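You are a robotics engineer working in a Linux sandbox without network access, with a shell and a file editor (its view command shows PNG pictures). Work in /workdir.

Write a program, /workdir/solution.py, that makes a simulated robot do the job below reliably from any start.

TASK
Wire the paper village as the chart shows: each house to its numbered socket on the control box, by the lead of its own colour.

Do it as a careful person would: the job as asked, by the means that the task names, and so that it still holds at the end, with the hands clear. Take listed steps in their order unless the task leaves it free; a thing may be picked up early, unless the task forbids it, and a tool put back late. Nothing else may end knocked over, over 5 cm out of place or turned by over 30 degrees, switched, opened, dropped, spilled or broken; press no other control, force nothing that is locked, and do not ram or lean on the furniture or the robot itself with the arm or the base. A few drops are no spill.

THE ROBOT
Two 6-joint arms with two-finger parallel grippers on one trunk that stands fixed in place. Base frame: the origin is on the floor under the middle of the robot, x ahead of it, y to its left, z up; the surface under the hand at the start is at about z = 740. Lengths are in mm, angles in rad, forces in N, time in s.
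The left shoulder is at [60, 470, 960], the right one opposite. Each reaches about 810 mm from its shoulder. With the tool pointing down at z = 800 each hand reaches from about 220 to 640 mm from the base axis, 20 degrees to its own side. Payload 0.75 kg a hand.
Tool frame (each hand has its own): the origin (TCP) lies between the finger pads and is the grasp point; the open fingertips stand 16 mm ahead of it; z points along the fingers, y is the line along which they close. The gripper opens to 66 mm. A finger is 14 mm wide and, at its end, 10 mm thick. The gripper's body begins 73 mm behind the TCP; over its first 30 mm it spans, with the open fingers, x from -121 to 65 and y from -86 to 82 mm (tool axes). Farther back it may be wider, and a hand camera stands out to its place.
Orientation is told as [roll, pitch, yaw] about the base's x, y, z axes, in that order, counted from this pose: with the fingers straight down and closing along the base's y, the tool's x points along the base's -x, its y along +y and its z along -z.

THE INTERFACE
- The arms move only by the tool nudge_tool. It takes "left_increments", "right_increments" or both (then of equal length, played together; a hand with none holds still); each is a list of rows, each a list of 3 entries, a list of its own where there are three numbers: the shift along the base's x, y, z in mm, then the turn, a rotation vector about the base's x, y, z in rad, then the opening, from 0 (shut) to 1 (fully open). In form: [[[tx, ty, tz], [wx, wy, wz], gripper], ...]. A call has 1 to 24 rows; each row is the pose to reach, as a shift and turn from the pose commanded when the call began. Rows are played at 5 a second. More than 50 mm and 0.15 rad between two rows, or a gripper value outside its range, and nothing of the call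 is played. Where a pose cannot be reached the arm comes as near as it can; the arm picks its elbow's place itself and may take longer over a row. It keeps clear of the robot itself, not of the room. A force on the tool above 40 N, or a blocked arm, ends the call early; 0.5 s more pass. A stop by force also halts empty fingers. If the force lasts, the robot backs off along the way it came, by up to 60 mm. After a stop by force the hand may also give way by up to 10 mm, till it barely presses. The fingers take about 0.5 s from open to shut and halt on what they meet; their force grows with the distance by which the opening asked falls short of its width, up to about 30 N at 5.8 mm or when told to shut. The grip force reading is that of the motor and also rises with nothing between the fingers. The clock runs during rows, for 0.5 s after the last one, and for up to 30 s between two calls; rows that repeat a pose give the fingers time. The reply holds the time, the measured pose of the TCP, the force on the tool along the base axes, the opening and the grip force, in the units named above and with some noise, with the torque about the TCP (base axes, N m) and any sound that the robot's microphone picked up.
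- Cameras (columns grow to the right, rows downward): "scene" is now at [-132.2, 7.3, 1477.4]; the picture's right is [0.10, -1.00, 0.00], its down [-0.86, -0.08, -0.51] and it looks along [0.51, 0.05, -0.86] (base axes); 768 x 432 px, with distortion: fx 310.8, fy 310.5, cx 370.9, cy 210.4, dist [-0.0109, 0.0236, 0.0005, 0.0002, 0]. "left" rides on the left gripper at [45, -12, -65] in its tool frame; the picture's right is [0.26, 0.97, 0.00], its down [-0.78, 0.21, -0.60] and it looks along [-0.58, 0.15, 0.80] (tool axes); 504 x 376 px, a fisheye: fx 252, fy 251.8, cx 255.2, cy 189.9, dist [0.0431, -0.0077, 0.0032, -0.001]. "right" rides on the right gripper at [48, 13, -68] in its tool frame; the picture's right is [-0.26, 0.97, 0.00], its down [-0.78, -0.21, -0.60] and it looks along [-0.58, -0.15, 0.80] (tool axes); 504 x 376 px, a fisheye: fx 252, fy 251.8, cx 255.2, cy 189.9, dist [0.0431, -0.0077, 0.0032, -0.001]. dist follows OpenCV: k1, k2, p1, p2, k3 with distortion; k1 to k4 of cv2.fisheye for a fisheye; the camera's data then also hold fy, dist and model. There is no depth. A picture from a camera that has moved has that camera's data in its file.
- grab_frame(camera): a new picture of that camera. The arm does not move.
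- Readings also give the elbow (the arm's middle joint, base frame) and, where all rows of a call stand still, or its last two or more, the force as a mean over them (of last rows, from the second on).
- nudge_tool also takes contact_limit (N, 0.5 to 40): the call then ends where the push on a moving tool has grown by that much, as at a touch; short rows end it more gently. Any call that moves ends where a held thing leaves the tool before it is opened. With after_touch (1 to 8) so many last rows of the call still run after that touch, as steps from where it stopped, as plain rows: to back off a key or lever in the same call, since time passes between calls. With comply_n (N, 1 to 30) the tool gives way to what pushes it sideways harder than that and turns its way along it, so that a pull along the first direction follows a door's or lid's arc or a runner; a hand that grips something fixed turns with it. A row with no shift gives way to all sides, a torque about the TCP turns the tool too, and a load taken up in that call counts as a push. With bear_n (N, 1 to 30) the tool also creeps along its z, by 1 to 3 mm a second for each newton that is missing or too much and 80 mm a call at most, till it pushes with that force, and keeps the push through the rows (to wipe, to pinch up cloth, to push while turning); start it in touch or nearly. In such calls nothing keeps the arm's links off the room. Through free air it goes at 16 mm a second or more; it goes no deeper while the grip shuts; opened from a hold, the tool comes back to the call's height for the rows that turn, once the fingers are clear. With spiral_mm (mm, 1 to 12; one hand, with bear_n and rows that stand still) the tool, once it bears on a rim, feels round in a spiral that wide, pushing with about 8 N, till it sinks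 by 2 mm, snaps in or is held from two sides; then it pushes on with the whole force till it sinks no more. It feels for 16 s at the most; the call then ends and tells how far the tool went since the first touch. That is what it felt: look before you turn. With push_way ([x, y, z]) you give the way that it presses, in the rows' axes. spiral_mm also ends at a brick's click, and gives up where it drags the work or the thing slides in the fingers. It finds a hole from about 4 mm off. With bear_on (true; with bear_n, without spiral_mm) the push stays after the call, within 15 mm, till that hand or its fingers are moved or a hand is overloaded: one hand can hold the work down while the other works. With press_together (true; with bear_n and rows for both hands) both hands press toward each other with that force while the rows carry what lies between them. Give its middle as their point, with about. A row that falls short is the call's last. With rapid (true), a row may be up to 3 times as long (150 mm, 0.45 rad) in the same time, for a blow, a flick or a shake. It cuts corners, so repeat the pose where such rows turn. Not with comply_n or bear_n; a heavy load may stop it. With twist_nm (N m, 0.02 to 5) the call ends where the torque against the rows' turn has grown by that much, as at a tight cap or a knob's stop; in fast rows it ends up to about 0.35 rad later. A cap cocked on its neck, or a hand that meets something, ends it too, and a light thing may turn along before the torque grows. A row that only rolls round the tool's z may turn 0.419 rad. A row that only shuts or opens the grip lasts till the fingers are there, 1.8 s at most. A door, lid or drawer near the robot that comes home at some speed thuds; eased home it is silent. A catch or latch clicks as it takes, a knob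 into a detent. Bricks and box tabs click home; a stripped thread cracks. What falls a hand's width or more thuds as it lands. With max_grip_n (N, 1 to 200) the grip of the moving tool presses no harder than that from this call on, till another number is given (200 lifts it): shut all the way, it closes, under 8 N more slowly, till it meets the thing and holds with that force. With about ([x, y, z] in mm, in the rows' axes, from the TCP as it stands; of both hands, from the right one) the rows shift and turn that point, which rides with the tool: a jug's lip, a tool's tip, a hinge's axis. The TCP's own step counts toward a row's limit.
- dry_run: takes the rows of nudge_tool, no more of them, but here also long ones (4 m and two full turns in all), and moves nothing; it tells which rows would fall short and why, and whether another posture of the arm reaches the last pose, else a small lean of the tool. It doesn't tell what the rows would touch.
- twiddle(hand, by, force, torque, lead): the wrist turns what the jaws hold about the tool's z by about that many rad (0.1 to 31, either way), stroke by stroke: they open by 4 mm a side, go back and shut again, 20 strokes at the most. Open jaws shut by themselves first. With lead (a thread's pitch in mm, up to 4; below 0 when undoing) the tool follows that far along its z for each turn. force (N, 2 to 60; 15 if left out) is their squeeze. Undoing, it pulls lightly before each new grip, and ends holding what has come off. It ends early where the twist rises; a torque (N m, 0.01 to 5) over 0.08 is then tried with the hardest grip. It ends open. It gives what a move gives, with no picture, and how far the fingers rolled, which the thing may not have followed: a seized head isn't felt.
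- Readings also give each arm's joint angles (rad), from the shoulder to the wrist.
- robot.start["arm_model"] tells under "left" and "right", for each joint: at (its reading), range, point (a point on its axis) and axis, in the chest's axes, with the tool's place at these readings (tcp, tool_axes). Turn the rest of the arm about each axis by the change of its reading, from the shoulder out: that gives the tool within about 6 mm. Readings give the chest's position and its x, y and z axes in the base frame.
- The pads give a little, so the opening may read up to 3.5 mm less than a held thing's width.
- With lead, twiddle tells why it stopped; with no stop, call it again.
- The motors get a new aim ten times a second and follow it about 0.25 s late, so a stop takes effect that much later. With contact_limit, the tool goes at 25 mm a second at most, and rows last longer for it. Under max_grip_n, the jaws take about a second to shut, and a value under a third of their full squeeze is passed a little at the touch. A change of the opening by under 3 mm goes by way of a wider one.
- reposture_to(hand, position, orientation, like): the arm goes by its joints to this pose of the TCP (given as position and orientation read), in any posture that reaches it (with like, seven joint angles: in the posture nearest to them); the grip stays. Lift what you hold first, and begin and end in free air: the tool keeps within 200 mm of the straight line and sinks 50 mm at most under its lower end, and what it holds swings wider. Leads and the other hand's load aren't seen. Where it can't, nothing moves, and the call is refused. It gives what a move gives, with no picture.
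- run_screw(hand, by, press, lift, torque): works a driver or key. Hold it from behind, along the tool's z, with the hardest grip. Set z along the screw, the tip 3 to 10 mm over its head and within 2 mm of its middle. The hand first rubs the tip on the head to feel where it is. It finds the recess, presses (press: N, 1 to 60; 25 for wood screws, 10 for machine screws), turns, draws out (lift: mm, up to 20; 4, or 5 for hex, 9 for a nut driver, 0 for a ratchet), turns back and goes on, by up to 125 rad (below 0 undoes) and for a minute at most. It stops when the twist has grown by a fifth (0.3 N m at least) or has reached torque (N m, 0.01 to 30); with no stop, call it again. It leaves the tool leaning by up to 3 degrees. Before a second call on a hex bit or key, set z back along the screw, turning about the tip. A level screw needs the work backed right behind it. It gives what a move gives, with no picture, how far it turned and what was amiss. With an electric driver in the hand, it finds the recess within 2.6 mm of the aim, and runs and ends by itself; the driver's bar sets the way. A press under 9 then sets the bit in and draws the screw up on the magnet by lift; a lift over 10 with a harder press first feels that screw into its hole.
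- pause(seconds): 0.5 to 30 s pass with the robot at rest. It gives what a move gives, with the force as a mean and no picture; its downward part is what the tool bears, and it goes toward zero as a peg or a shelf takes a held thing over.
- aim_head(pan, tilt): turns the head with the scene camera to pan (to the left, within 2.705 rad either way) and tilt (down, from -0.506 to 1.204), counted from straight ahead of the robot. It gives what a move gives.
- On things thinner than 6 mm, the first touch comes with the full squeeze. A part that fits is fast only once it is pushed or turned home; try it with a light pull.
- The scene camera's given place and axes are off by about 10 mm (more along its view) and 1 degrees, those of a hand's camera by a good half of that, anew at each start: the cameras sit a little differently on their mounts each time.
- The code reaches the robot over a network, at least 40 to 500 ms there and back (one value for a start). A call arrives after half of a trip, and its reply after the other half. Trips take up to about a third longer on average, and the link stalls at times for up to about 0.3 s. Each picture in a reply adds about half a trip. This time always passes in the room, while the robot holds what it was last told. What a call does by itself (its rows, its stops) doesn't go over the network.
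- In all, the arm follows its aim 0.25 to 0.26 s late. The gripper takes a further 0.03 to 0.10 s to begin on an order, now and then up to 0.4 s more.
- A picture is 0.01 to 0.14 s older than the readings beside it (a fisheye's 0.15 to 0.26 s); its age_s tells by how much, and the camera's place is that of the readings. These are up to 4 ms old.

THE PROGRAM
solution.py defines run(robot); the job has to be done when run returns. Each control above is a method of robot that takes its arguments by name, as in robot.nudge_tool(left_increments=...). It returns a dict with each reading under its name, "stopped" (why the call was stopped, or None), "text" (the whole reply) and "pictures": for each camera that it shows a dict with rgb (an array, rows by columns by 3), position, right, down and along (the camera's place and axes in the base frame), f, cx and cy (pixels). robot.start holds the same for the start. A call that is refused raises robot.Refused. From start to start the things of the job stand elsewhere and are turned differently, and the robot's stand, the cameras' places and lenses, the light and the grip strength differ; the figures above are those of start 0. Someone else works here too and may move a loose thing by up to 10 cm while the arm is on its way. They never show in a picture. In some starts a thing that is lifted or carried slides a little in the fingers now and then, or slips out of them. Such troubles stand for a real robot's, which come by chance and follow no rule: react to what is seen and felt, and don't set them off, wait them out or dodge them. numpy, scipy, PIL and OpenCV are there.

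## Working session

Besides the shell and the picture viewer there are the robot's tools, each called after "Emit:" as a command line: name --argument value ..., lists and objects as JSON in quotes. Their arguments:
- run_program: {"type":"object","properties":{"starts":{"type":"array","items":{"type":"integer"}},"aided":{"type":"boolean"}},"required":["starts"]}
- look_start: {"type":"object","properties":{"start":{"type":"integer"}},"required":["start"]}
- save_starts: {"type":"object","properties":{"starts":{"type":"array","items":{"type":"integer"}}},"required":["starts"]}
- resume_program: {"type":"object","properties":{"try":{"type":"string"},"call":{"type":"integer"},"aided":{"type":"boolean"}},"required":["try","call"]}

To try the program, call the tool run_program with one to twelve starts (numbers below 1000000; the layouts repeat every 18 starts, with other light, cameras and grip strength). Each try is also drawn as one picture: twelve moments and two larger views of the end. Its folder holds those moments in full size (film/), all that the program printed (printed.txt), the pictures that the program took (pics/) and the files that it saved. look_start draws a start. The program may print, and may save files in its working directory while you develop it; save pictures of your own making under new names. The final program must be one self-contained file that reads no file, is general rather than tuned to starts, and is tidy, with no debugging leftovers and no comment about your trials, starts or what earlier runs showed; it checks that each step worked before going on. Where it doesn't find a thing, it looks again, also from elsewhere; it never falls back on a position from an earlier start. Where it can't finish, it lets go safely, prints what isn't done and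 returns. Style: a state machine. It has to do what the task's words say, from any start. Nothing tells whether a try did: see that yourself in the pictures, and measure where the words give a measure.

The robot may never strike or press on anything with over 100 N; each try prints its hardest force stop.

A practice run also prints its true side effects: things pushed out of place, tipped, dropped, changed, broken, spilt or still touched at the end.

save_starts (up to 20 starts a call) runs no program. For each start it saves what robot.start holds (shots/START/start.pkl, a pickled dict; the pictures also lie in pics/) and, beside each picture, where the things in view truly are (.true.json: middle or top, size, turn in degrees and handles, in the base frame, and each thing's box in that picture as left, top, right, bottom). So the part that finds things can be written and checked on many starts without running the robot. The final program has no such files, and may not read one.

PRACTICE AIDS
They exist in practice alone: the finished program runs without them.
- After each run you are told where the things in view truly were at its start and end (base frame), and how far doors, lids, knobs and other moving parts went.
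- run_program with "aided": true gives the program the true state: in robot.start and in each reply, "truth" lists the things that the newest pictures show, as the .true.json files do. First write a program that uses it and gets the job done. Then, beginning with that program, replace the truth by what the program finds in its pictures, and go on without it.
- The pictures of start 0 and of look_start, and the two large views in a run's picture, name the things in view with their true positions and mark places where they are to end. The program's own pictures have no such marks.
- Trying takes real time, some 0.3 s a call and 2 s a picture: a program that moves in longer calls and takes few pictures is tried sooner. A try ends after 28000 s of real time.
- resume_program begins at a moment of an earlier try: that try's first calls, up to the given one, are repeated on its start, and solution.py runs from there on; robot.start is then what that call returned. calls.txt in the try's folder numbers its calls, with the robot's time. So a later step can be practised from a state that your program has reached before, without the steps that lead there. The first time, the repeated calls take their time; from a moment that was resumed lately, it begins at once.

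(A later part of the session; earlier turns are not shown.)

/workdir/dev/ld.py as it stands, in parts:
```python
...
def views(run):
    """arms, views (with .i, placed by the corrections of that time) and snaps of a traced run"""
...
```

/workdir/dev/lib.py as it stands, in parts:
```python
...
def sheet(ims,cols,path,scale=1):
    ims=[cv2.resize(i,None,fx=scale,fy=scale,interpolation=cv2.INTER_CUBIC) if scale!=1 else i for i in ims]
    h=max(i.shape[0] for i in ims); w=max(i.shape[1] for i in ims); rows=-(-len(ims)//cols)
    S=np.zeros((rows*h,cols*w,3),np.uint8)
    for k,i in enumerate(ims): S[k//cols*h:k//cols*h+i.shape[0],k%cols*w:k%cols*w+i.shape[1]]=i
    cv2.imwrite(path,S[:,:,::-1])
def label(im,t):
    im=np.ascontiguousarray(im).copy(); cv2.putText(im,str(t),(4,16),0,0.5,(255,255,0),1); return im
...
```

```bash
cd /workdir/dev; cat parts/p1*.py parts/p2*.py parts/p3*.py
```

```text
import re
from collections import Counter
from functools import cached_property
from itertools import combinations, product

import cv2
import numpy as np
from scipy import ndimage
from scipy.optimize import least_squares, linear_sum_assignment
from scipy.sparse.csgraph import dijkstra
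from scipy.spatial.distance import cdist
from scipy.spatial.transform import Rotation

SIDES = ("left", "right")
AHEAD, LEFT, UP = np.eye(3)
FINGERS_DOWN = np.diag([-1.0, 1.0, -1.0])
JOINTS = [0, 1, 3, 4, 5, 6]
GRASP = np.array([0.0, 0.0, 11.0])


# ---------------------------------------------------------------- geometry

def unit(v):
    return v / np.linalg.norm(v, axis=-1, keepdims=True)


def turn(vector):
    return Rotation.from_rotvec(vector).as_matrix()


def turn_about(axis, angles):
    angles, cross = np.asarray(angles)[..., None, None], np.cross(np.eye(3), axis)
    return np.eye(3) + np.sin(angles) * cross + (1 - np.cos(angles)) * (cross @ cross)


def apply(matrix, vector):
    return (matrix @ vector[..., None])[..., 0]


def transposed(matrix):
    return np.swapaxes(matrix, -1, -2)


def wrap(angle):
    return (angle + np.pi) % (2 * np.pi) - np.pi


def angle_about(axis, a, b):
    return np.arctan2(np.cross(a, b) @ axis, (a * b).sum(-1) - (a @ axis) * (b @ axis))


def heading(yaw):
    return np.stack([np.cos(yaw), np.sin(yaw), np.zeros_like(yaw)], -1)


def frame_of(pose):
    """TCP and tool axes of a pose.

    A pose is [x, y, z, yaw, lean, roll]: the point between the fingertips that a plug's axis runs through, the
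    heading of that axis, the lean of the fingers toward the pin, and their roll about the axis.
    """
    pose = np.asarray(pose, float)
    axes = turn_about(UP, pose[..., 3]) @ turn_about(AHEAD, pose[..., 5]) @ turn_about(LEFT, -pose[..., 4])
    axes = axes @ FINGERS_DOWN
    return pose[..., :3] - axes @ GRASP, axes


def pose_of(tcp, axes):
    yaw, roll, pitch = Rotation.from_matrix(axes @ FINGERS_DOWN).as_euler("ZXY")
    return np.r_[tcp + axes @ GRASP, yaw, -pitch, roll]


def shifted(pose, shift):
    return pose + np.r_[shift, 0.0, 0.0, 0.0]


class Chain:
    """Kinematics of one arm, for one posture or for many at once."""

    def __init__(self, model, chest):
        self.at = np.array(model["at"])[JOINTS]
        self.range = np.array(model["range"])[JOINTS]
        self.points = np.array(model["point"])[JOINTS] + chest
        self.axes = unit(np.array(model["axis"])[JOINTS])
        self.tcp = np.array(model["tcp"]) + chest
        self.tool = Rotation.from_matrix(np.array(model["tool_axes"]).T).as_matrix()

    def forward(self, joints):
        rotation, shift = np.eye(3), np.zeros(3)
        for j, (point, axis) in enumerate(zip(self.points, self.axes)):
            step = turn_about(axis, joints[..., j] - self.at[j])
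            shift = shift + apply(rotation, point - step @ point)
            rotation = rotation @ step
        return rotation @ self.tcp + shift, rotation @ self.tool

    def inverse(self, tcp, tool):
        """Joint angles with the elbow up and the wrist unflipped, and the reach left over in mm."""
        axis = self.axes
        shoulder, elbow, wrist = self.points[[1, 2, 4]]
        upper, fore = elbow - shoulder, wrist - elbow
        whole = tool @ self.tool.T
        goal = tcp + whole @ (wrist - self.tcp) - shoulder
        span, a, b = np.linalg.norm(goal, axis=-1), np.linalg.norm(upper), np.linalg.norm(fore)
        bend = angle_about(axis[2], upper, fore)
        d0 = angle_about(axis[0], upper + fore, goal)
        d2 = np.sign(bend) * np.arccos(np.clip((span**2 - a * a - b * b) / (2 * a * b), -1, 1)) - bend
        d1 = angle_about(axis[1], upper + turn_about(axis[2], d2) @ fore, apply(turn_about(axis[0], -d0), goal))
        rest = transposed(turn_about(axis[0], d0) @ turn_about(axis[1], d1) @ turn_about(axis[2], d2)) @ whole
        kink = angle_about(axis[4], axis[3], axis[5])
        d4 = np.sign(kink) * np.arccos(np.clip(rest @ axis[5] @ axis[3], -1, 1)) - kink
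        d3 = angle_about(axis[3], turn_about(axis[4], d4) @ axis[5], rest @ axis[5])
        rest = transposed(turn_about(axis[3], d3) @ turn_about(axis[4], d4)) @ rest
        d5 = angle_about(axis[5], axis[4], rest @ axis[4])
        return wrap(self.at + np.stack([d0, d1, d2, d3, d4, d5], -1)), a + b - span


class Lens:
    """A fisheye camera's mapping between rays and pixels."""

    def __init__(self, picture):
        self.focal = np.array([picture["f"], picture["fy"]])
        self.centre = np.array([picture["cx"], picture["cy"]])
        self.series = np.r_[picture["dist"][3::-1], 1.0]

    def pixels(self, rays):
        radius = np.hypot(rays[..., 0], rays[..., 1]) + 1e-9
        angle = np.arctan2(radius, rays[..., 2])
        scale = angle * np.polyval(self.series, np.minimum(angle, 1.3) ** 2) / radius
        return rays[..., :2] * scale[..., None] * self.focal + self.centre

    def rays(self, pixels):
        plane = (np.asarray(pixels, float) - self.centre) / self.focal
        angle = radius = np.linalg.norm(plane, axis=-1, keepdims=True) + 1e-9
        for _ in range(6):
            angle = radius / np.polyval(self.series, angle**2)
        return np.concatenate([plane / radius * np.sin(angle), np.cos(angle)], -1)


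# ---------------------------------------------------------------- the arms

JOINT_PLAY = np.array([4.8, 12.5, 7.0, 2.0, 2.5, 4.5]) / 1000
JOINT_STIFFNESS = np.array([65.0, 300.0, 230.0, 55.0, 110.0, 15.0]) * 1000
SAG = 9.0
FULL_OPENING = 66.0


def picture_frame(picture):
    axes = np.array([picture["right"], picture["down"], picture["along"]], float).T
    return np.array(picture["position"], float), Rotation.from_matrix(axes).as_matrix()


def route(poses, step):
    """Poses along straight lines through the given ones, a row apart."""
    path = []
    for a, b in zip(poses, poses[1:]):
        count = int(np.ceil(max(np.linalg.norm((b - a)[:3]) / step, np.abs(b - a)[3:].sum() / 0.11, 1)))
        path.extend(np.linspace(a, b, count + 1)[1:])


class Arm:
    """One arm: its readings, and the corrections that lead from them to the true hand and camera."""

    def __init__(self, side, start):
        self.side = side
        self.sign = 1.0 if side == "left" else -1.0
        self.chain = Chain(start["arm_model"][side], np.array(start["chest position"]))
        self.lens = Lens(start["pictures"][side])
        self.errors = np.zeros(12)
        self.fingers = None
        self.sightings = []
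        self.white = np.ones(3)
        self.lag = np.zeros(6)
        self.windup = np.zeros(6)
        self.opening = FULL_OPENING
        self.read(start)
        tcp, tool = self.chain.forward(self.joints)
        place, axes = picture_frame(start["pictures"][side])
        self.mount_place, self.mount_axes = (place - tcp) @ tool, tool.T @ axes
        self.aim = self.pose()
        self.bearing = np.zeros(3)

    def forget_corrections(self):
        self.errors = np.zeros(12)
        self.white = np.ones(3)
        self.aim = self.pose()

    def read(self, reply):
        tool = Rotation.from_euler("xyz", reply[self.side + "_orientation"]).as_matrix() @ FINGERS_DOWN
        self.joints = self.chain.inverse(np.array(reply[self.side + "_position"]), tool)[0]
        self.width = reply[self.side + "_gripper_width"]
        self.load = reply[self.side + "_wrist_force"][2]

    def joints_of_picture(self, picture):
        place, axes = picture_frame(picture)
        tool = axes @ self.mount_axes.T
        return self.chain.inverse(place - tool @ self.mount_place, tool)[0]

    def mount(self, errors):
        """The camera's place and axes in the tool frame. Errors are six joint offsets, a shift and a turn."""
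        return self.mount_place + errors[6:9], turn(errors[9:12]) @ self.mount_axes

    def camera(self, joints, errors):
        tcp, tool = self.chain.forward(joints + errors[:6])
        place, axes = self.mount(errors)
        return tcp + tool @ place, tool @ axes

    def unwound(self, pose):
        """The pose with the heading that lies within the travel of the last joint."""
        joints = self.solve(pose)[0]
        near = self.sign * (joints[5] - joints[0])
        return np.r_[pose[:3], near + wrap(pose[3] - near), pose[4:]]

    def frame(self):
        return self.chain.forward(self.joints + self.errors[:6])

    def pose(self):
        return self.unwound(pose_of(*self.frame()))

    def solve(self, poses):
        """Joint readings for true poses, and the reach left over."""
        joints, spare = self.chain.inverse(*frame_of(poses))
        return joints - self.errors[:6], spare

    def reaches(self, poses):
        joints, spare = self.solve(poses)
        within = (joints > self.chain.range[:, 0] + 0.06) & (joints < self.chain.range[:, 1] - 0.06)
        return within.all(-1) & (joints[..., 4] > 0.25) & (spare > 12)

    def origin(self):
        """The pose from which the next motion counts.

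        It is the true one, less the part of the miss that is mere tremor, and the aim along the way that it bears.
        """
        pose = self.pose()
        miss = (self.aim - pose)[:3]
        tremor = np.clip(0.35 * miss, -1.5, 1.5)
        return shifted(pose, tremor + (miss - tremor) @ self.bearing * self.bearing)

    def note_stop(self):
        """A stop makes the measured pose the commanded one, from which the arm would sag."""
        self.lag = self.solve(shifted(self.pose(), -SAG * UP))[0] - self.joints
        self.windup = np.zeros(6)
        self.aim = self.pose()

    def within_a_row(self, start, goal):
        """The joint angles as near to the goal as one row may lead from the start."""
        tcp, tool = self.chain.forward(np.array([start, goal]))
        turned = Rotation.from_matrix(tool[1] @ tool[0].T).magnitude()
        return start + (goal - start) / max(1, np.linalg.norm(tcp[1] - tcp[0]) / 48, turned / 0.145)

    def rows(self, path, bearing, forces):
        """Rows along the path. Each joint is led by its play, and by its give under the force along the bearing."""
        before = self.solve(self.origin())[0]
        commands = [before + self.lag + self.windup]
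        for joints, force in zip(self.solve(path)[0], np.broadcast_to(forces, len(path))):
            levers = (self.chain.forward(joints + 1e-4 * np.eye(6))[0] - self.chain.forward(joints)[0]) / 1e-4
            self.windup = levers @ bearing * force / JOINT_STIFFNESS
            self.lag = np.clip(self.lag + 6 * (joints - before), -JOINT_PLAY, JOINT_PLAY)
            commands.append(self.within_a_row(commands[-1], joints + self.lag + self.windup))
            before = joints
        self.aim, self.bearing = path[-1], bearing
        tcp, tool = self.chain.forward(np.array(commands))
        turns = Rotation.from_matrix(tool[1:] @ tool[0].T).as_rotvec()
        return [[(p - tcp[0]).tolist(), w.tolist(), self.opening / FULL_OPENING] for p, w in zip(tcp[1:], turns)]


# ---------------------------------------------------------------- the village, as built
# Its frame has its origin on the table under the middle socket, x into the front and y to the left.

HOLE_Y = np.array([270.0, 160.0, 72.0, 36.0, 0.0, -36.0, -72.0, -160.0, -270.0, -380.0])
HOLE_Z = 34.0
HOLES = np.column_stack([np.zeros(10), HOLE_Y, np.full(10, HOLE_Z)])
HOUSES = [0, 1, 7, 8, 9]
SOCKETS = [2, 3, 4, 5, 6]
TABLE_Z = 740.0
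TABLE_DEPTH = 272.0


def from_village(village, points):
    return village[:3] + points @ turn(village[3] * UP).T


def to_village(village, points):
    return (points - village[:3]) @ turn(village[3] * UP)


# ---------------------------------------------------------------- pictures

class View:
    """A picture of a hand camera, placed by the arm's present corrections."""

    def __init__(self, arm, picture):
        self.arm = arm
        self.rgb = np.asarray(picture["rgb"], np.float32)
        self.joints = arm.joints_of_picture(picture)
        self.holes = {}
        self.update()

    @cached_property
    def spots(self):
        return dark_spots(self.rgb)

    @cached_property
    def tints(self):
        unclipped = np.clip((250 - self.rgb.max(2, keepdims=True)) / 30, 0, 1)
        return tints_of(self.rgb / self.arm.white**unclipped)

    def update(self):
        self.place, self.axes = self.arm.camera(self.joints, self.arm.errors)

    def note_holes(self):
        self.arm.sightings += [(self.joints, hole, pixel) for hole, pixel in self.holes.items()]

    def pixels(self, points):
        return self.arm.lens.pixels((points - self.place) @ self.axes)

    def shows(self, point):
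        middle = np.array(self.rgb.shape[1::-1]) / 2
        offset = self.pixels(point) - middle
        return abs(offset[1]) < middle[1] - 10 and np.linalg.norm(offset) < middle[0] - 20

    def rays(self, pixels):
        return self.arm.lens.rays(pixels) @ self.axes.T

    def on_plane(self, pixels, point, normal):
        rays = self.rays(pixels)
        return self.place + rays * ((point - self.place) @ normal / (rays @ normal))[..., None]


def disc(radius):
    return cv2.getStructuringElement(cv2.MORPH_ELLIPSE, (2 * radius + 1, 2 * radius + 1))


def dark_spots(rgb):
    """Column, row and long diameter of the round dark spots on a light, grey ground."""
    grey = rgb.mean(2)
    ground = cv2.morphologyEx(grey, cv2.MORPH_CLOSE, disc(12))
    darkness = 1 - grey / (ground + 1)
    labels, _ = ndimage.label((darkness > 0.4) & (ground > 70))
    spots = []
    for number, box in enumerate(ndimage.find_objects(labels), 1):
        top, left = box[0].start - 3, box[1].start - 3
        if min(top, left) < 0 or max(box[0].stop - top, box[1].stop - left) > 30:
            continue
        box = np.s_[top:box[0].stop + 3, left:box[1].stop + 3]
        inside = (labels[box] == number).astype(np.uint8)
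        rows, columns = np.nonzero(inside)
        if len(rows) < 4:
            continue
        small, large = np.sqrt(np.linalg.eigvalsh(np.cov(columns, rows, bias=True)) + 1 / 12)
        rim = cv2.dilate(inside, disc(2)) > cv2.dilate(inside, disc(1))
        around = np.median(rgb[box][rim], axis=0)
        if (large < 2.6 * small and len(rows) > 0.88 * 4 * np.pi * small * large
                and around.min() > 0.6 * around.max() and np.percentile(darkness[box][rim], 85) < 0.36):
            weight = np.clip(darkness[box] - 0.2, 0, 0.35) * cv2.dilate(inside, disc(1))
            row, column = ndimage.center_of_mass(weight)
            spots.append((left + column, top + row, 4 * large))
    return np.array(spots).reshape(-1, 3)


def match_row_of_holes(view):
    """Find the row of holes by its spacing alone. Returns {hole: pixel}, empty unless the match is sure."""
    rays = view.rays(view.spots[:, :2])
    spots = view.spots[rays[:, 2] < -0.15]
    rays = rays[rays[:, 2] < -0.15]
    points = view.on_plane(spots[:, :2], (TABLE_Z + HOLE_Z) * UP, UP)
    lines = set()
    for i, j in combinations(range(len(spots)), 2):
        along = points[j] - points[i]
        members = np.flatnonzero(np.abs(rays @ unit(np.cross(rays[i], rays[j]))) < 0.006)
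        if abs(along[0]) < 0.7 * abs(along[1]) and 6 <= len(members) <= 14:
            lines.add(tuple(members[np.argsort(-points[members, 1])]))
    triples = np.array(list(combinations(range(10), 3)))
    best, best_score = {}, 5.0
    for line in map(np.array, lines):
        seen = (points[line] - points[line].mean(0)) @ unit(points[line[0]] - points[line[-1]])
        for three in map(list, combinations(range(len(line)), 3)):
            model = HOLE_Y[triples]
            system = np.stack([model, np.ones_like(model), -model * seen[three]], -1)
            a, b, c = np.linalg.solve(system, np.broadcast_to(seen[three], model.shape)[..., None]).transpose(1, 0, 2)
            scale = (a - b * c) / (1 + c * HOLE_Y) ** 2
            gaps = np.abs(((a * HOLE_Y + b) / (1 + c * HOLE_Y))[..., None] - seen)
            fits = np.clip(1 - (gaps.min(2) / 5) ** 2, 0, 1) * (scale > 0.6) * (scale < 1.7)
            scores = fits.sum(1) - 500 * np.abs(c[:, 0])
            k = scores.argmax()
            if scores[k] > best_score:
                best_score = scores[k]
                best = {hole: spots[line[gaps[k, hole].argmin()], :2] for hole in np.flatnonzero(fits[k])}
    return best
```

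```bash
cd /workdir/dev; cat parts/p4*.py parts/p6*.py trace.py rec.py opts.py ld.py brief.sh t24.py; cat sub.py lib.py
```

```text
# ---------------------------------------------------------------- calibration

ERROR_SPREAD = np.array([0.01, 0.008, 0.01, 0.03, 0.025, 0.04, 6.0, 4.0, 8.0, 0.007, 0.007, 0.007])
FINGER_EDGES = np.array([[[-19.5, 38.6, -31.0], [-3.0, 34.0, 14.0]],
                         [[0.3, 33.7, 17.0], [5.3, 33.7, 17.0]],
                         [[8.1, 37.6, 14.0], [15.0, 51.3, -19.0]]])


def sample(image, pixels):
    return ndimage.map_coordinates(image, [pixels[..., 1], pixels[..., 0]], order=1, mode="nearest")


def grid(*axes):
    return np.stack(np.meshgrid(*axes, indexing="ij"), -1).reshape(-1, len(axes))


def find_fingers(arm, views):
    """The outline of the open fingers: its points in the tool frame, their pixels and the outline's normals."""
    grey = np.max([view.rgb.mean(2) for view in views if view.arm is arm], axis=0)
    edges = np.concatenate([FINGER_EDGES, FINGER_EDGES[:, ::-1] * [1, -1, 1]])
    points = np.linspace(edges[:, 0], edges[:, 1], 8, axis=1)

    def pixels(shift):
        return arm.lens.pixels((points - arm.mount_place - shift) @ arm.mount_axes)

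    normals = unit(np.gradient(pixels(0), axis=1))[..., ::-1] * [1, -1]
    shifts = grid(*[np.arange(-28.0, 29.0, 2.0)] * 3)
    tried = pixels(shifts[:, None, None])
    coarse = np.log(ndimage.gaussian_filter(grey, 2) + 10)
    contrast = np.minimum(sample(coarse, tried + 4 * normals) - sample(coarse, tried - 4 * normals), 1.0)
    near = tried[contrast.mean((1, 2)).argmax()] + np.linspace(-6, 6, 61)[:, None, None, None] * normals
    fine = ndimage.gaussian_filter(grey, 0.7)
    inner, outer = sample(fine, near - normals), sample(fine, near + normals)
    best = ((outer - inner) / (outer + inner + 100) / (inner + 20)).argmax(0)
    found = np.take_along_axis(near, best[None, ..., None], 0)[0]
    return points.reshape(-1, 3), found.reshape(-1, 2), normals.reshape(-1, 2)


def match_holes(view, village, gate):
    """Pair the dark spots with the holes that are expected within gate pixels of them."""
    holes = from_village(village, HOLES)
    expected = view.pixels(holes)
    size = 7 * view.arm.lens.focal[0] / np.linalg.norm(holes - view.place, axis=1)
    offsets = view.spots[:, :2] - expected[:, None]
    alike = (np.abs(np.log(view.spots[:, 2] / size[:, None])) < 0.4) & (np.linalg.norm(offsets, axis=2) < gate)
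    best, best_score = {}, 0.0
    for shift in offsets[alike]:
        gaps = np.where(alike, np.linalg.norm(offsets - shift, axis=2), np.inf)
        fits = np.clip(1 - gaps.min(1) / (4 + 0.4 * gate), 0, 1)
        score = fits.sum() - np.linalg.norm(shift) / gate
        if score > best_score:
            best_score = score
            best = {hole: view.spots[gaps[hole].argmin(), :2] for hole in np.flatnonzero(fits)}
    return best


def adjust(arms, village):
    """Fit the village's place and the arms' errors to the holes and the fingers seen. Returns the village.

    The errors change with the posture, so each arm's newest picture counts the most.
    """
    sightings = [[np.array(column) for column in zip(*arm.sightings)] for arm in arms]

    def misfit(values):
        parts = []
        for arm, errors, seen in zip(arms, values[3:].reshape(-1, 12), sightings):
            points, pixels, normals = arm.fingers
            place, axes = arm.mount(errors)
            parts.append(((arm.lens.pixels((points - place) @ axes) - pixels) * normals).sum(1) / 0.6)
            parts.append(errors / ERROR_SPREAD)
            if seen:
                joints, holes, pixels = seen
                place, axes = arm.camera(joints, errors)
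                rays = apply(transposed(axes), from_village(np.insert(values[:3], 2, TABLE_Z), HOLES[holes]) - place)
                spread = np.where((joints == joints[-1]).all(1, keepdims=True), 0.15, 0.4)
                parts.append(((arm.lens.pixels(rays) - pixels) / spread).ravel())
        return np.concatenate(parts)

    values = np.concatenate([village[[0, 1, 3]]] + [arm.errors for arm in arms])
    scale = np.concatenate([[5, 5, 0.02]] + [ERROR_SPREAD] * len(arms))
    values = least_squares(misfit, values, loss="soft_l1", f_scale=2.0, x_scale=scale, ftol=1e-4).x
    for arm, errors in zip(arms, values[3:].reshape(-1, 12)):
        arm.errors = errors
    return np.insert(values[:3], 2, TABLE_Z)


def calibrate(arms, views, village):
    """Match the holes in these pictures ever more tightly, and fit everything to them. Returns the village."""
    for arm in arms:
        arm.fingers = find_fingers(arm, views)
    for gate in (None, 40, 20, 8):
        for arm in arms:
            arm.sightings = []
        for view in views:
            if gate:
                view.holes = match_holes(view, village, gate)
            view.note_holes()
        village = adjust(arms, village)
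        for view in views:
            view.update()
    return village


# ---------------------------------------------------------------- what goes where

def house_colours(views, village):
    """The colour of each house from left to right, or None where one doesn't show clearly."""
    front = np.vstack([grid([0], np.linspace(-35, 35, 8), [16]), grid([15], np.linspace(-30, 30, 8), [30])])
    scores = np.zeros((len(HOUSES), len(COLOURS)))
    for view in views:
        for row, hole in enumerate(HOUSES):
            if hole in view.holes:
                pixels = view.pixels(from_village(village, HOLES[hole] + front))
                scores[row] += [sample(tint, pixels).mean() for tint in view.tints.values()]
    rows, columns = linear_sum_assignment(scores, maximize=True)
    if scores[rows, columns].min() < 0.25 or (scores.argmax(1) != columns).any():
        return None
    return [list(COLOURS)[column] for column in columns]


def chart_colours(view, village):
    """The colours of the chart's lines where they end on its dark strip, over 1 to 5, or None where hidden."""
    grey = view.rgb.max(2)
    ring = np.linspace(0, 2 * np.pi, 16, endpoint=False)
    ring = np.column_stack([np.cos(ring), np.sin(ring)])
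    behind = from_village(village, np.array([250.0, 0.0, 0.0]))
    dots = []
    for colour, tint in view.tints.items():
        radius = cv2.distanceTransform((tint > 0.45).astype(np.uint8), cv2.DIST_L2, 0)
        labels, count = ndimage.label((radius == cv2.dilate(radius, disc(5))) & (radius > 2.1) & (radius < 8))
        found = []
        for row, column in ndimage.center_of_mass(radius, labels, range(1, count + 1)):
            pixel = np.array([column, row])
            around = pixel + (sample(radius, pixel[None]) + 3) * ring
            place = view.on_plane(pixel, behind, heading(village[3]))
            plain = sample(tint, around) < 0.3
            dark = plain & (sample(grey, around) < 0.6 * np.percentile(sample(grey, pixel + 14 * ring), 90))
            if place[2] > TABLE_Z + 50 and plain.mean() > 0.7 and dark.mean() > 0.3:
                found.append((-dark.mean(), place[1], place[2], colour))
        dots.append([dot[1:] for dot in sorted(found)[:4]])
    for row in product(*dots):
        row = sorted(row, reverse=True)
        steps = np.diff([dot[:2] for dot in row], axis=0)
        across, down = np.abs(steps.mean(0))
        if 25 < across < 80 and down < 0.3 * across and np.abs(steps - steps.mean(0)).max() < 0.2 * across:
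            return [dot[2] for dot in row]
    return None

# ---- development trace (not part of the final program)
import sys,time,pickle,traceback; sys.path.insert(0,'/workdir/dev')
from rec import Rec
np.set_printoptions(suppress=True,precision=1,linewidth=200)
exec(open('/workdir/dev/opts.py').read())
class Enough(Exception): pass
def run(robot):
    r=Rec(robot); job=Wiring(r); f=open('trace.txt','w'); snaps=[]
    D=np.array([1,1,1,57.3,57.3,57.3])
    def T(*a): print('%d t%.0f'%(len(r.log)-1,r.last['time']),*a,file=f,flush=True)
    g=globals(); oprint=print
    def truth(c):
        tr=r.log[-1][2].get('truth',[]); return ' '.join('(%d,%d,%d|%d)'%(*t['centre'],t.get('tilt')) for t in tr if t['name']==c+' plug')
    def state(n):
        o=getattr(job,n)
        def w():
            s=job.step
            if r.last['time']>TMAX or (n=='look_over_table' and len(job.seated)>=NMAX): raise Enough()
            d=''
            if isinstance(s,Pick) and n in('approach','grasp'): d='%s %s hole %d %s yaw %.0f L%.2f stance %s cost %.1f'%(s.arm.side,s.colour,s.hole,s.plug.centre,np.degrees(s.plug.yaw),s.plug.likeness,np.degrees(s.stance),s.cost)
            if n=='push_home': d='%s %s hole %d gap %.1f'%(s.arm.side,s.colour,s.hole,s.gap); oprint(len(r.log)-1,'push_home',d)
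            if n=='tug': d='%s %s %s yaw %.0f -> %s stance %s cost %.1f'%(s.arm.side,s.colour,s.point,np.degrees(s.yaw),s.target[:2],np.degrees(s.stance),s.cost)
            T('==',n,d,'cpu %.0f'%time.process_time())
            snaps.append((len(r.log)-1,n,None if job.village is None else job.village.copy(),[a.errors.copy() for a in job.arms],[a.white for a in job.arms],set(job.seated)))
            if n=='read_chart': T(job.village*[1,1,1,57.3],[(len(a.sightings),a.errors*np.r_[[57.3]*6,1,1,1,[57.3]*3]) for a in job.arms])
            if n in('approach','tug'): T('   plugs',' '.join('%s(%d,%d,%d|%d %.2f)'%(p.colour[0],*p.centre[:2],p.centre[2]-746,np.degrees(p.yaw),p.likeness) for c in COLOURS for p in job.table.plugs(c)))
            return o()
        setattr(job,n,w)
    for n in [n for n in STATES.split() if hasattr(job,n)]: state(n)
    osend=job.send
    def send(rows):
        try: osend(rows)
        finally:
          o=r.last
          for a,p in rows.items():
            e=a.pose()-a.aim; e[3:]=wrap(e[3:])
            T('  ',a.side[0],len(p),a.aim*D,'e',e*D,'F',np.array(o.get(a.side+'_mean force',o[a.side+'_wrist_force'])),'w',a.width,*[l for l in o['text'].split('\n') if not l.startswith(('left_','right_','chest','head ','time','left j','right j','stops so'))])
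    job.send=send
    op=job.press
    def press(gaps,forces,*a): op(gaps,forces,*a); T('   press',max(forces),'gap %.1f'%job.gap(),a)
    job.press=press
    oh=Hold.measure
    def hi(s,v,c): oh(s,v,c); T('   hold',s.offsets*[1,1,1,57.3],'lean %.0f L%.2f'%(np.degrees(s.lean),s.likeness),'holes',list(map(int,v.holes)),truth(c))
    Hold.measure=hi
    os_=gap_of
    def so(v,vil,h,c):
        x=os_(v,vil,h,c)
        if job.step: T('   seat',h,c,'gap',x,truth(c))
        elif x is not None: T('   ins',h,c,'gap',x)
        return x
    g['gap_of']=so
    def pr(*a,**k):
        if 'file' in k: return oprint(*a,**k)
        if a[0]!='houses:' or ' '.join(a[1:6]+a[7:])!='red yellow blue green pink yellow green pink red blue': oprint(len(r.log)-1,*[str(x)[:70] for x in a])
        T('!!',*a)
    g['print']=pr
    try: job.run()
    except Enough: print('cut',sorted(job.seated))
    except Exception: print(traceback.format_exc()[-900:])
    finally: r.save(); pickle.dump(snaps,open('snaps.pkl','wb')); print('rounds',job.counts['rounds'],'t',r.last['time'],'cpu %.0f'%time.process_time())
import pickle,numpy as np
def strip(o):
    o=dict(o)
    if 'pictures' in o: o['pictures']={c:{k:v for k,v in p.items() if k!='rgb'} for c,p in o['pictures'].items()}
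    return o
class Rec:
    """Development wrapper: logs every call (pictures are in pics/)."""
    def __init__(s,r): s._r=r; s.start=r.start; s.Refused=r.Refused; s.log=[('start',{},strip(r.start))]; s.last=r.start; s.notes=[]
    def __getattr__(s,n):
        f=getattr(s._r,n)
        def g(**k):
            try: o=f(**k)
            except s.Refused as e:
                s.log.append((n,k,{'refused':str(e)})); raise
            s.log.append((n,k,strip(o)))
            if 'left_position' in o: s.last=o
            return o
        return g
    def save(s): pickle.dump(s.log,open('log.pkl','wb'))
TMAX=1150; NMAX=11
STATES='find_village measure_arms read_chart look_over_table tug approach grasp carry insert push_home let_go lay_down recover inspect finish'
import pickle,sys,glob,time
for f in sorted(glob.glob('/workdir/dev/parts/p*.py')): exec(compile(open(f).read(),f,'exec'))
from lib import sheet,label
np.set_printoptions(suppress=True,precision=1,linewidth=200)
def load(run):
    L=pickle.load(open(run+'/log.pkl','rb')); A={s:Arm(s,L[0][2]) for s in SIDES}; V=[]; T={}
    for i,(n,k,o) in enumerate(L):
        if 'left_position' in o:
            for s in SIDES: A[s].read(o)
        for c,p in o.get('pictures',{}).items():
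            if c in SIDES: v=View(A[c],p); v.i=i; v.truth=o.get('truth',[]); V.append(v)
    return A,V
RUNS=[f'/workdir/runs/014_start{s}' for s in range(9)]+[f'/workdir/runs/015_start{s}' if s!=15 else '/workdir/runs/013_start15' for s in range(9,18)]
def views(run):
    """arms, views (with .i, placed by the corrections of that time) and snaps of a traced run"""
    run='/workdir/runs/'+run
    L=pickle.load(open(run+'/log.pkl','rb')); S=pickle.load(open(run+'/snaps.pkl','rb')); A={s:Arm(s,L[0][2]) for s in SIDES}
    F=dict(zip([i for i,l in enumerate(L) if l[0]=='grab_frame'],[f for f in sorted(glob.glob(run+'/pics/*.png')) if '/000_' not in f]))
    def get(i,side=None):
        n,k,o=L[i]; side=side or k['camera']; p=dict(o['pictures'][side]); p['rgb']=cv2.imread(F[i] if i else run+'/pics/000_%s.png'%side)[:,:,::-1]
        sn=[s for s in S if s[0]>=i] or S[-1:]; sn=sn[0]
        for a,e,w in zip(A.values(),sn[3],sn[4]): a.errors,a.white=e,w
        v=View(A[side],p); v.i=i; v.truth=o.get('truth',[]); v.village=sn[2]; v.seated=sn[5]; return v
    return A,get,L,S
#!/bin/sh
# short form of a trace
grep -E "== (approach|tug|grasp|lay_down|push_home|recover|inspect|finish)|hold |press |seat |!!|stopp|pop" $1/trace.txt | grep -v houses: | cut -c1-${2:-150}
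from ld import *
import re
for s in range(18,30):
    run='018_start%d'%s
    L=pickle.load(open('/workdir/runs/'+run+'/log.pkl','rb')); S=pickle.load(open('/workdir/runs/'+run+'/snaps.pkl','rb')); vil=S[-1][2]
    face=np.array([470,520])[np.abs(vil[0]-np.array([470,520])).argmin()]; last={}
    for n,k,o in L:
        for t in o.get('truth',[]):
            if t['name'].endswith(' plug') and abs(t['centre'][2]-774)<3 and t['centre'][0]>face-22:
                h=np.abs(HOLE_Y+vil[1]-t['centre'][1]).argmin(); last[h]=face-12-t['centre'][0]
    print(s,vil*[1,1,1,57.3],[int(last.get(h,99)) for h in range(10)])
def sub(p,a,b):
    import glob
    p=glob.glob('/workdir/dev/parts/'+p+'*')[0]; s=open(p).read(); assert s.count(a)==1,(p,s.count(a),a); open(p,'w').write(s.replace(a,b))
import numpy as np, pickle, time, os, sys, cv2
from scipy.spatial.transform import Rotation as Rot
R0=np.diag([-1.,1.,-1.])
def rpy(o): return Rot.from_euler('xyz',o).as_matrix()@R0
def rv(w): return Rot.from_rotvec(w).as_matrix()
def lv(R): return Rot.from_matrix(R).as_rotvec()
class B:
    def __init__(s,robot): s.r=robot; s.last=robot.start; s.log=[('start',{},robot.start)]; s.g={'left':1.,'right':1.}
    def pose(s,h): return np.array(s.last[h+'_position']), rpy(s.last[h+'_orientation'])
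    def call(s,name,**k):
        t=time.time(); o=getattr(s.r,name)(**k); 
        if 'left_position' in o: s.last=o
        s.log.append((name,k,o))
        if o.get('stopped'): print(len(s.log)-1,name,'t',o.get('time'),'stop',o.get('stopped'))
        return o
    def pic(s,c): return s.call('grab_frame',camera=c)
    def move(s,h,p,R,g=None,step=30,quiet=False,**k):
        if g is not None: s.g[h]=g
        p0,Ra=s.pose(h); d=np.array(p)-p0; w=Rot.from_matrix(R@Ra.T).as_rotvec()
        n=int(min(24,max(1,np.ceil(np.linalg.norm(d)/step),np.ceil(np.linalg.norm(w)/0.12))))
        rows=[[list(d*(i+1)/n),list(w*(i+1)/n),s.g[h]] for i in range(n)]
        o=s.call('nudge_tool',**{h+'_increments':rows},**k)
        p1,R1=s.pose(h)
        if not quiet: print(len(s.log)-1,h,np.round(p1,1),'err',np.round(p1-p,1),np.round(np.degrees(Rot.from_matrix(R1@R.T).as_rotvec()),1),'F',o[h+'_wrist_force'],'q',o[h+'_joint angles'])
        return o
    def save(s): pickle.dump(s.log,open('log.pkl','wb'))
class Cam:
    def __init__(s,p):
        s.p=np.array(p['position'],float); s.R=np.array([p['right'],p['down'],p['along']],float).T
        u,_,v=np.linalg.svd(s.R); s.R=u@v
        s.K=np.array([[p['f'],0,p['cx']],[0,p.get('fy',p['f']),p['cy']],[0,0,1.]]); s.d=np.array(p.get('dist',[0]*5),float); s.fish=p.get('model')=='fisheye'
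        s.rgb=p.get('rgb')
    def proj(s,X):
        X=np.asarray(X,float); c=(X-s.p)@s.R
        return s.projc(c)
    def projc(s,c):
        if s.fish:
            r=np.hypot(c[...,0],c[...,1])+1e-12; t=np.arctan2(r,c[...,2]); k=s.d
            td=t*(1+k[0]*t**2+k[1]*t**4+k[2]*t**6+k[3]*t**8); x=c[...,0]*td/r; y=c[...,1]*td/r
        else:
            a=c[...,0]/c[...,2]; b=c[...,1]/c[...,2]; r2=a*a+b*b; k1,k2,p1,p2,k3=s.d
            g=1+k1*r2+k2*r2**2+k3*r2**3; x=a*g+2*p1*a*b+p2*(r2+2*a*a); y=b*g+p1*(r2+2*b*b)+2*p2*a*b
        return np.stack([x*s.K[0,0]+s.K[0,2],y*s.K[1,1]+s.K[1,2]],-1)
    def rayc(s,uv):
        uv=np.asarray(uv,float); sh=uv.shape[:-1]; q=uv.reshape(-1,1,2)
        if s.fish:
            x=(q[:,0,0]-s.K[0,2])/s.K[0,0]; y=(q[:,0,1]-s.K[1,2])/s.K[1,1]; td=np.hypot(x,y)+1e-12; t=td.copy(); k=s.d
            for _ in range(8): t=td/(1+k[0]*t**2+k[1]*t**4+k[2]*t**6+k[3]*t**8)
            r=np.stack([x/td*np.sin(t),y/td*np.sin(t),np.cos(t)],-1)
        else:
            n=cv2.undistortPoints(q,s.K,s.d)[:,0]; r=np.c_[n,np.ones(len(n))]; r/=np.linalg.norm(r,axis=1)[:,None]
        return r.reshape(sh+(3,))
    def ray(s,uv): return s.rayc(uv)@s.R.T
    def onz(s,uv,z):
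        r=s.ray(uv); return s.p+r*((z-s.p[2])/r[...,2])[...,None]
def pics(run):
    L=pickle.load(open(run+'/log.pkl','rb')); out=[]; last=L[0][2]
    for i,(n,k,o) in enumerate(L):
        if 'left_position' in o: last=o
        for c,p in o.get('pictures',{}).items(): out.append((i,c,p,last,o.get('truth')))
    return out
def sheet(ims,cols,path,scale=1):
    ims=[cv2.resize(i,None,fx=scale,fy=scale,interpolation=cv2.INTER_CUBIC) if scale!=1 else i for i in ims]
    h=max(i.shape[0] for i in ims); w=max(i.shape[1] for i in ims); rows=-(-len(ims)//cols)
    S=np.zeros((rows*h,cols*w,3),np.uint8)
    for k,i in enumerate(ims): S[k//cols*h:k//cols*h+i.shape[0],k%cols*w:k%cols*w+i.shape[1]]=i
    cv2.imwrite(path,S[:,:,::-1])
def label(im,t):
    im=np.ascontiguousarray(im).copy(); cv2.putText(im,str(t),(4,16),0,0.5,(255,255,0),1); return im
def chain(model,q,chest=np.array([0,0,960.])):
    A=np.eye(3); t=np.zeros(3); pts=[]; ax=[]
    for j in range(7):
        a=np.array(model['axis'][j]); p=np.array(model['point'][j])
        if not a.any(): continue
        pts.append(A@p+t+chest); ax.append(A@a)
        Rj=rv(a/np.linalg.norm(a)*(q[j]-model['at'][j])); t=t+A@(p-Rj@p); A=A@Rj
    return np.array(pts),np.array(ax),A@np.array(model['tcp'])+t+chest,A@np.array(model['tool_axes']).T
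```

```bash
cd /workdir/runs; grep -nE "ins |seat |== (push_home|inspect|tug|finish)|!!" 019_start34/trace.txt | cut -c1-140 | tail -90 | awk '{printf "%s\n",$0}' | head -100; echo; grep -n -B8 -A6 "stopp" 019_start32/trace.txt | cut -c1-260 | head -40
```

```text
944:573 t1011    ins 6 blue gap 0.5
945:573 t1011    ins 6 blue gap 0.5
946:573 t1011    ins 6 blue gap 0.5
956:585 t1028 == tug left red [388.5 272.2 774.5] yaw 19 -> [261.3 264.2] stance [5. 0.] cost 14.6 cpu 172
968:595 t1052 == inspect  cpu 172
975:604 t1061    ins 1 yellow gap 0.0
976:604 t1061    ins 1 yellow gap 0.5
977:604 t1061    ins 1 yellow gap -0.5
978:604 t1061    ins 7 blue gap 1.5
979:604 t1061    ins 7 blue gap 0.5
980:604 t1061    ins 7 blue gap 0.5
981:604 t1061    ins 8 green gap 1.5
982:604 t1061    ins 8 green gap 0.5
983:604 t1061    ins 8 green gap 2.5
984:604 t1061    ins 9 pink gap 2.0
985:604 t1061    ins 9 pink gap 1.0
986:604 t1061    ins 9 pink gap 0.5
987:604 t1061    ins 2 yellow gap 0.0
988:604 t1061    ins 2 yellow gap 0.0
989:604 t1061    ins 2 yellow gap -1.0
990:604 t1061    ins 3 green gap 0.0
991:604 t1061    ins 3 green gap -1.0
992:604 t1061    ins 4 pink gap 0.0
993:604 t1061    ins 4 pink gap -1.0
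994:604 t1061    ins 4 pink gap -1.0
995:604 t1061    ins 5 red gap 0.0
996:604 t1061    ins 5 red gap -0.5
997:604 t1061    ins 6 blue gap 0.5
998:604 t1061    ins 6 blue gap 0.0
999:604 t1061    ins 6 blue gap 0.5
1010:612 t1076 !! hindered: stopped in row 1 (left hand): the force on the tool passed its limit at 40 N (the readings are from after the st
1014:614 t1079 == inspect  cpu 176
1021:623 t1088    ins 1 yellow gap 0.5
1022:623 t1088    ins 1 yellow gap 0.5
1023:623 t1088    ins 1 yellow gap 0.0
1024:623 t1088    ins 7 blue gap 0.5
1025:623 t1088    ins 7 blue gap 1.0
1026:623 t1088    ins 7 blue gap 0.5
1027:623 t1088    ins 8 green gap 1.0
1028:623 t1088    ins 8 green gap 1.5
1029:623 t1088    ins 8 green gap 2.0
1030:623 t1088    ins 9 pink gap 1.5
1031:623 t1088    ins 9 pink gap 2.0
1032:623 t1088    ins 9 pink gap 0.5
1033:623 t1088    ins 2 yellow gap 0.0
1034:623 t1088    ins 2 yellow gap 0.0
1035:623 t1088    ins 2 yellow gap -0.5
1036:623 t1088    ins 3 green gap 0.0
1037:623 t1088    ins 3 green gap 0.0
1038:623 t1088    ins 4 pink gap 0.0
1039:623 t1088    ins 4 pink gap 0.0
1040:623 t1088    ins 4 pink gap -1.0
1041:623 t1088    ins 5 red gap 0.0
1042:623 t1088    ins 5 red gap 0.0
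1043:623 t1088    ins 6 blue gap 0.0
1044:623 t1088    ins 6 blue gap 0.5
1045:623 t1088    ins 6 blue gap 0.5
1072:643 t1121    seat 0 red gap 0.5 (458,280,774|91) (458,-26,774|89)
1074:643 t1121 == inspect  cpu 180
1081:652 t1131    ins 0 red gap 0.5
1082:652 t1131    ins 0 red gap 1.0
1083:652 t1131    ins 0 red gap 11.5
1084:652 t1131    ins 1 yellow gap 0.0
1085:652 t1131    ins 1 yellow gap 0.5
1086:652 t1131    ins 1 yellow gap 0.0
1087:652 t1131    ins 7 blue gap 1.0
1088:652 t1131    ins 7 blue gap 1.0
1089:652 t1131    ins 7 blue gap 0.5
1090:652 t1131    ins 8 green gap 1.5
1091:652 t1131    ins 8 green gap 1.0
1092:652 t1131    ins 8 green gap 3.5
1093:652 t1131    ins 9 pink gap 1.5
1094:652 t1131    ins 9 pink gap 2.5
1095:652 t1131    ins 9 pink gap 0.5
1096:652 t1131    ins 2 yellow gap 0.0
1097:652 t1131    ins 2 yellow gap 0.0
1098:652 t1131    ins 2 yellow gap -0.5
1099:652 t1131    ins 3 green gap 0.0
1100:652 t1131    ins 3 green gap -0.5
1101:652 t1131    ins 4 pink gap 0.5
1102:652 t1131    ins 4 pink gap 0.5
1103:652 t1131    ins 4 pink gap -1.0
1104:652 t1131    ins 5 red gap 0.0
1105:652 t1131    ins 5 red gap 0.0
1106:652 t1131    ins 6 blue gap 0.0
1107:652 t1131    ins 6 blue gap 0.5
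1108:652 t1131    ins 6 blue gap 0.5
1118:664 t1148 == tug left red [390.6 284.1 746.5] yaw -160 -> [261.2 284.1] stance [5. 0.] cost 13.4 cpu 191
1128:673 t1175 !! cut [1, 2, 3, 4, 5, 6, 7, 8, 9]
1129:673 t1175 !! rounds 34 t 1175.4 cpu 192

207-179 t386    r 10 [ 368.4 -185.3  940.     0.    -8.    -0. ] e [ 1.3 -0.7 -4.6  0.4 -0.6 -0.4] F [-4.5 -3.8 -1. ] w 19.8
208-181 t386 == tug left blue [413.2  69.  746.5] yaw 70 -> [257.3   9. ] stance [5. 0.] cost 12.4 cpu 85
209-181 t386    plugs b(414,197,0|92 0.63)
210-182 t404    r 7 [ 338.  -265.2 1030.    15.   -11.    -0. ] e [ 1.1 -0.3  2.3 -0.2 -0.1  0.7] F [3.2 2.7 0.3] w 19.8
211-183 t409    l 18 [412.1  66.2 790.6  70.3   5.    0. ] e [-3.5  4.1  1.1 -0.5  2.1  0.1] F [ 1.2 -1.8  2.9] w 23.6
212-185 t412    l 4 [408.3  62.  756.6  70.3   5.    0. ] e [-0.9  2.4  1.1  0.1  0.1 -0.1] F [ 0.7 -0.7  2.6] w 23.6
213-186 t414    l 4 [408.3  62.  743.1  70.3   5.    0. ] e [ 0.6 -0.   2.5  0.2 -0.2  0. ] F [-7.   9.3  6.4] w 23.0
214-187 t415    l 2 [408.3  62.  743.1  70.3   5.    0. ] e [ 1.3 -0.7  2.4  0.2 -0.4 -0.1] F [-7.   8.   5.2] w 2.7
215:188 t418    l 18 [400.   75.1 784.   71.9   7.7   2.9] e [0. 0. 0. 0. 0. 0.] F [-3.5  6.   0.6] w 2.7 heard: pop stopped in row 8 (left hand): the force on the tool passed its limit at 40 N (the readings are from after the stop); the commanded pose is now 
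216:188 t418 !! hindered: stopped in row 8 (left hand): the force on the tool passed its limit at 40 N (the readings are from after the stop); the commanded pose is now the measured one
217-188 t418 == recover  cpu 86
218-189 t419    l 2 [400.   75.1 784.   71.9   7.7   2.9] e [ 6.5  4.3  1.1  0.8 -0.1 -0.3] F [-3.2  3.5  0.5] w 23.6
219-190 t421    l 4 [406.6  74.6 819.8  72.6   7.5   2.7] e [-1.3 -1.7  4.3 -0.7  0.4  0.6] F [-0.2  0.4 -3.8] w 23.6
220-190 t421 == inspect  cpu 86
221-191 t426    l 18 [439.5 244.9 930.    0.    0.    0. ] e [ 1.4 -1.6  6.1  0.4 -2.6 -0.8] F [ 6.8 -4.2  0. ] w 23.6
222-191 t426    r 18 [ 437.5 -335.1  930.     0.     0.    -0. ] e [-0.4  1.1 -3.6  0.2 -0.5 -0.2] F [ 0.4 -0.   2.3] w 19.8
```

```bash
cd /workdir/dev; cat > t31.py <<'E'
from ld import *
import sys
run=sys.argv[1]; ids=list(map(int,sys.argv[2:]))
A,get,L,S=views(run)
ids=[i for i in ids if L[i][0]=='grab_frame']
sheet([label(get(i).rgb.astype(np.uint8),i) for i in ids],3,'v/h.png')
E
python t31.py 019_start32 $(seq 174 196); cd ../runs; ../dev/brief.sh 019_start32 200 | sed -n 1,70p | cut -c1-170 | grep -vE "press|hold"
```

```text
30 t66 == tug left yellow [431.8  63.6 746.5] yaw 309 -> [260.1 123.4] stance [5. 0.] cost 15.6 cpu 29
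41 t95 == approach left yellow hole 1 [367.6 334.2 746.5] yaw 36 L0.69 stance [25.  0.] cost 25.0 cpu 33
43 t104 == grasp left yellow hole 1 [369.2 335.6 746.5] yaw 36 L0.86 stance [25.  0.] cost 0.0 cpu 34
59 t132    seat 1 yellow gap -1.0 (458,170,774|91) (417,-84,747|90)
62 t136 == approach left yellow hole 2 [418.8 -83.  746.5] yaw -46 L0.67 stance [25.  0.] cost 29.2 cpu 36
65 t144 == grasp left yellow hole 2 [419.  -82.5 746.5] yaw -44 L0.86 stance [25.  0.] cost 0.0 cpu 37
84 t178    seat 2 yellow gap -0.5 (458,170,774|91) (458,82,774|90)
90 t192 == approach left pink hole 4 [328.  103.5 746.5] yaw 113 L0.69 stance [25.  0.] cost 18.4 cpu 48
94 t206 == grasp left pink hole 4 [328.  105.1 746.5] yaw 110 L0.85 stance [25.  0.] cost 0.0 cpu 49
110 t236    seat 4 pink gap 0.0 (457,10,774|91) (382,-383,747|90)
113 t240 == approach right pink hole 9 [ 382.4 -382.5  746.5] yaw -91 L0.59 stance [25.  0.] cost 6.4 cpu 51
116 t250 == grasp right pink hole 9 [ 383.2 -382.8  746.5] yaw -89 L0.84 stance [25.  0.] cost 0.2 cpu 52
132 t282    seat 9 pink gap -2.0 (457,10,774|91) (458,-370,774|90)
135 t286 == approach right blue hole 7 [ 413.7 -313.8  746.5] yaw -92 L0.55 stance [20. 20.] cost 42.8 cpu 58
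138 t299 == grasp right blue hole 7 [ 413.  -315.   746.5] yaw -92 L0.76 stance [25. 20.] cost 6.2 cpu 59
144 t308 == lay_down  cpu 59
151 t328 == approach right blue hole 7 [ 349.6 -306.3  746.5] yaw -78 L0.60 stance [25.  0.] cost 31.7 cpu 64
154 t338 == grasp right blue hole 7 [ 349.  -306.2  746.5] yaw -78 L0.81 stance [25.  0.] cost 0.0 cpu 66
169 t367    seat 7 blue gap -1.0 (413,197,747|90) (458,-150,774|89)
181 t386 == tug left blue [413.2  69.  746.5] yaw 70 -> [257.3   9. ] stance [5. 0.] cost 12.4 cpu 85
188 t418    l 18 [400.   75.1 784.   71.9   7.7   2.9] e [0. 0. 0. 0. 0. 0.] F [-3.5  6.   0.6] w 2.7 heard: pop stopped in row 8 (left hand): the force on the tool passe
188 t418 !! hindered: stopped in row 8 (left hand): the force on the tool passed its limit at 40 N (the readings are from after the stop); the commanded pose is now the m
188 t418 == recover  cpu 86
190 t421 == inspect  cpu 86
202 t440 == approach left yellow hole 2 [443.7  98.6 746.5] yaw 23 L0.59 stance [30.  0.] cost 3.0 cpu 91
204 t447 == grasp left yellow hole 2 [443.9  97.1 746.5] yaw 23 L0.83 stance [25.  0.] cost 0.0 cpu 93
219 t474    seat 2 yellow gap -1.0 (458,170,774|91) (458,82,775|88)
222 t478 == approach left blue hole 6 [415.6 211.3 746.5] yaw 91 L0.60 stance [ 20. -20.] cost 42.7 cpu 95
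226 t490 == grasp left blue hole 6 [414.4 211.5 746.5] yaw 92 L0.79 stance [ 25. -20.] cost 6.9 cpu 96
236 t509 !! blue lead: plug didn't go in
236 t509 == lay_down  cpu 97
243 t524 == approach right blue hole 6 [397.4 -54.4 746.5] yaw -28 L0.60 stance [25.  0.] cost 5.1 cpu 100
246 t533 == grasp right blue hole 6 [396.6 -54.6 746.5] yaw -29 L0.78 stance [25.  0.] cost 0.0 cpu 101
262 t561    seat 6 blue gap -1.0 (458,-62,774|90) (458,-150,774|90)
265 t565 == approach right red hole 5 [ 327.  -407.1  746.5] yaw -90 L0.69 stance [25.  0.] cost 59.1 cpu 105
269 t578 == grasp right red hole 5 [ 326.7 -407.4  746.5] yaw -90 L0.85 stance [25.  0.] cost 0.0 cpu 105
```

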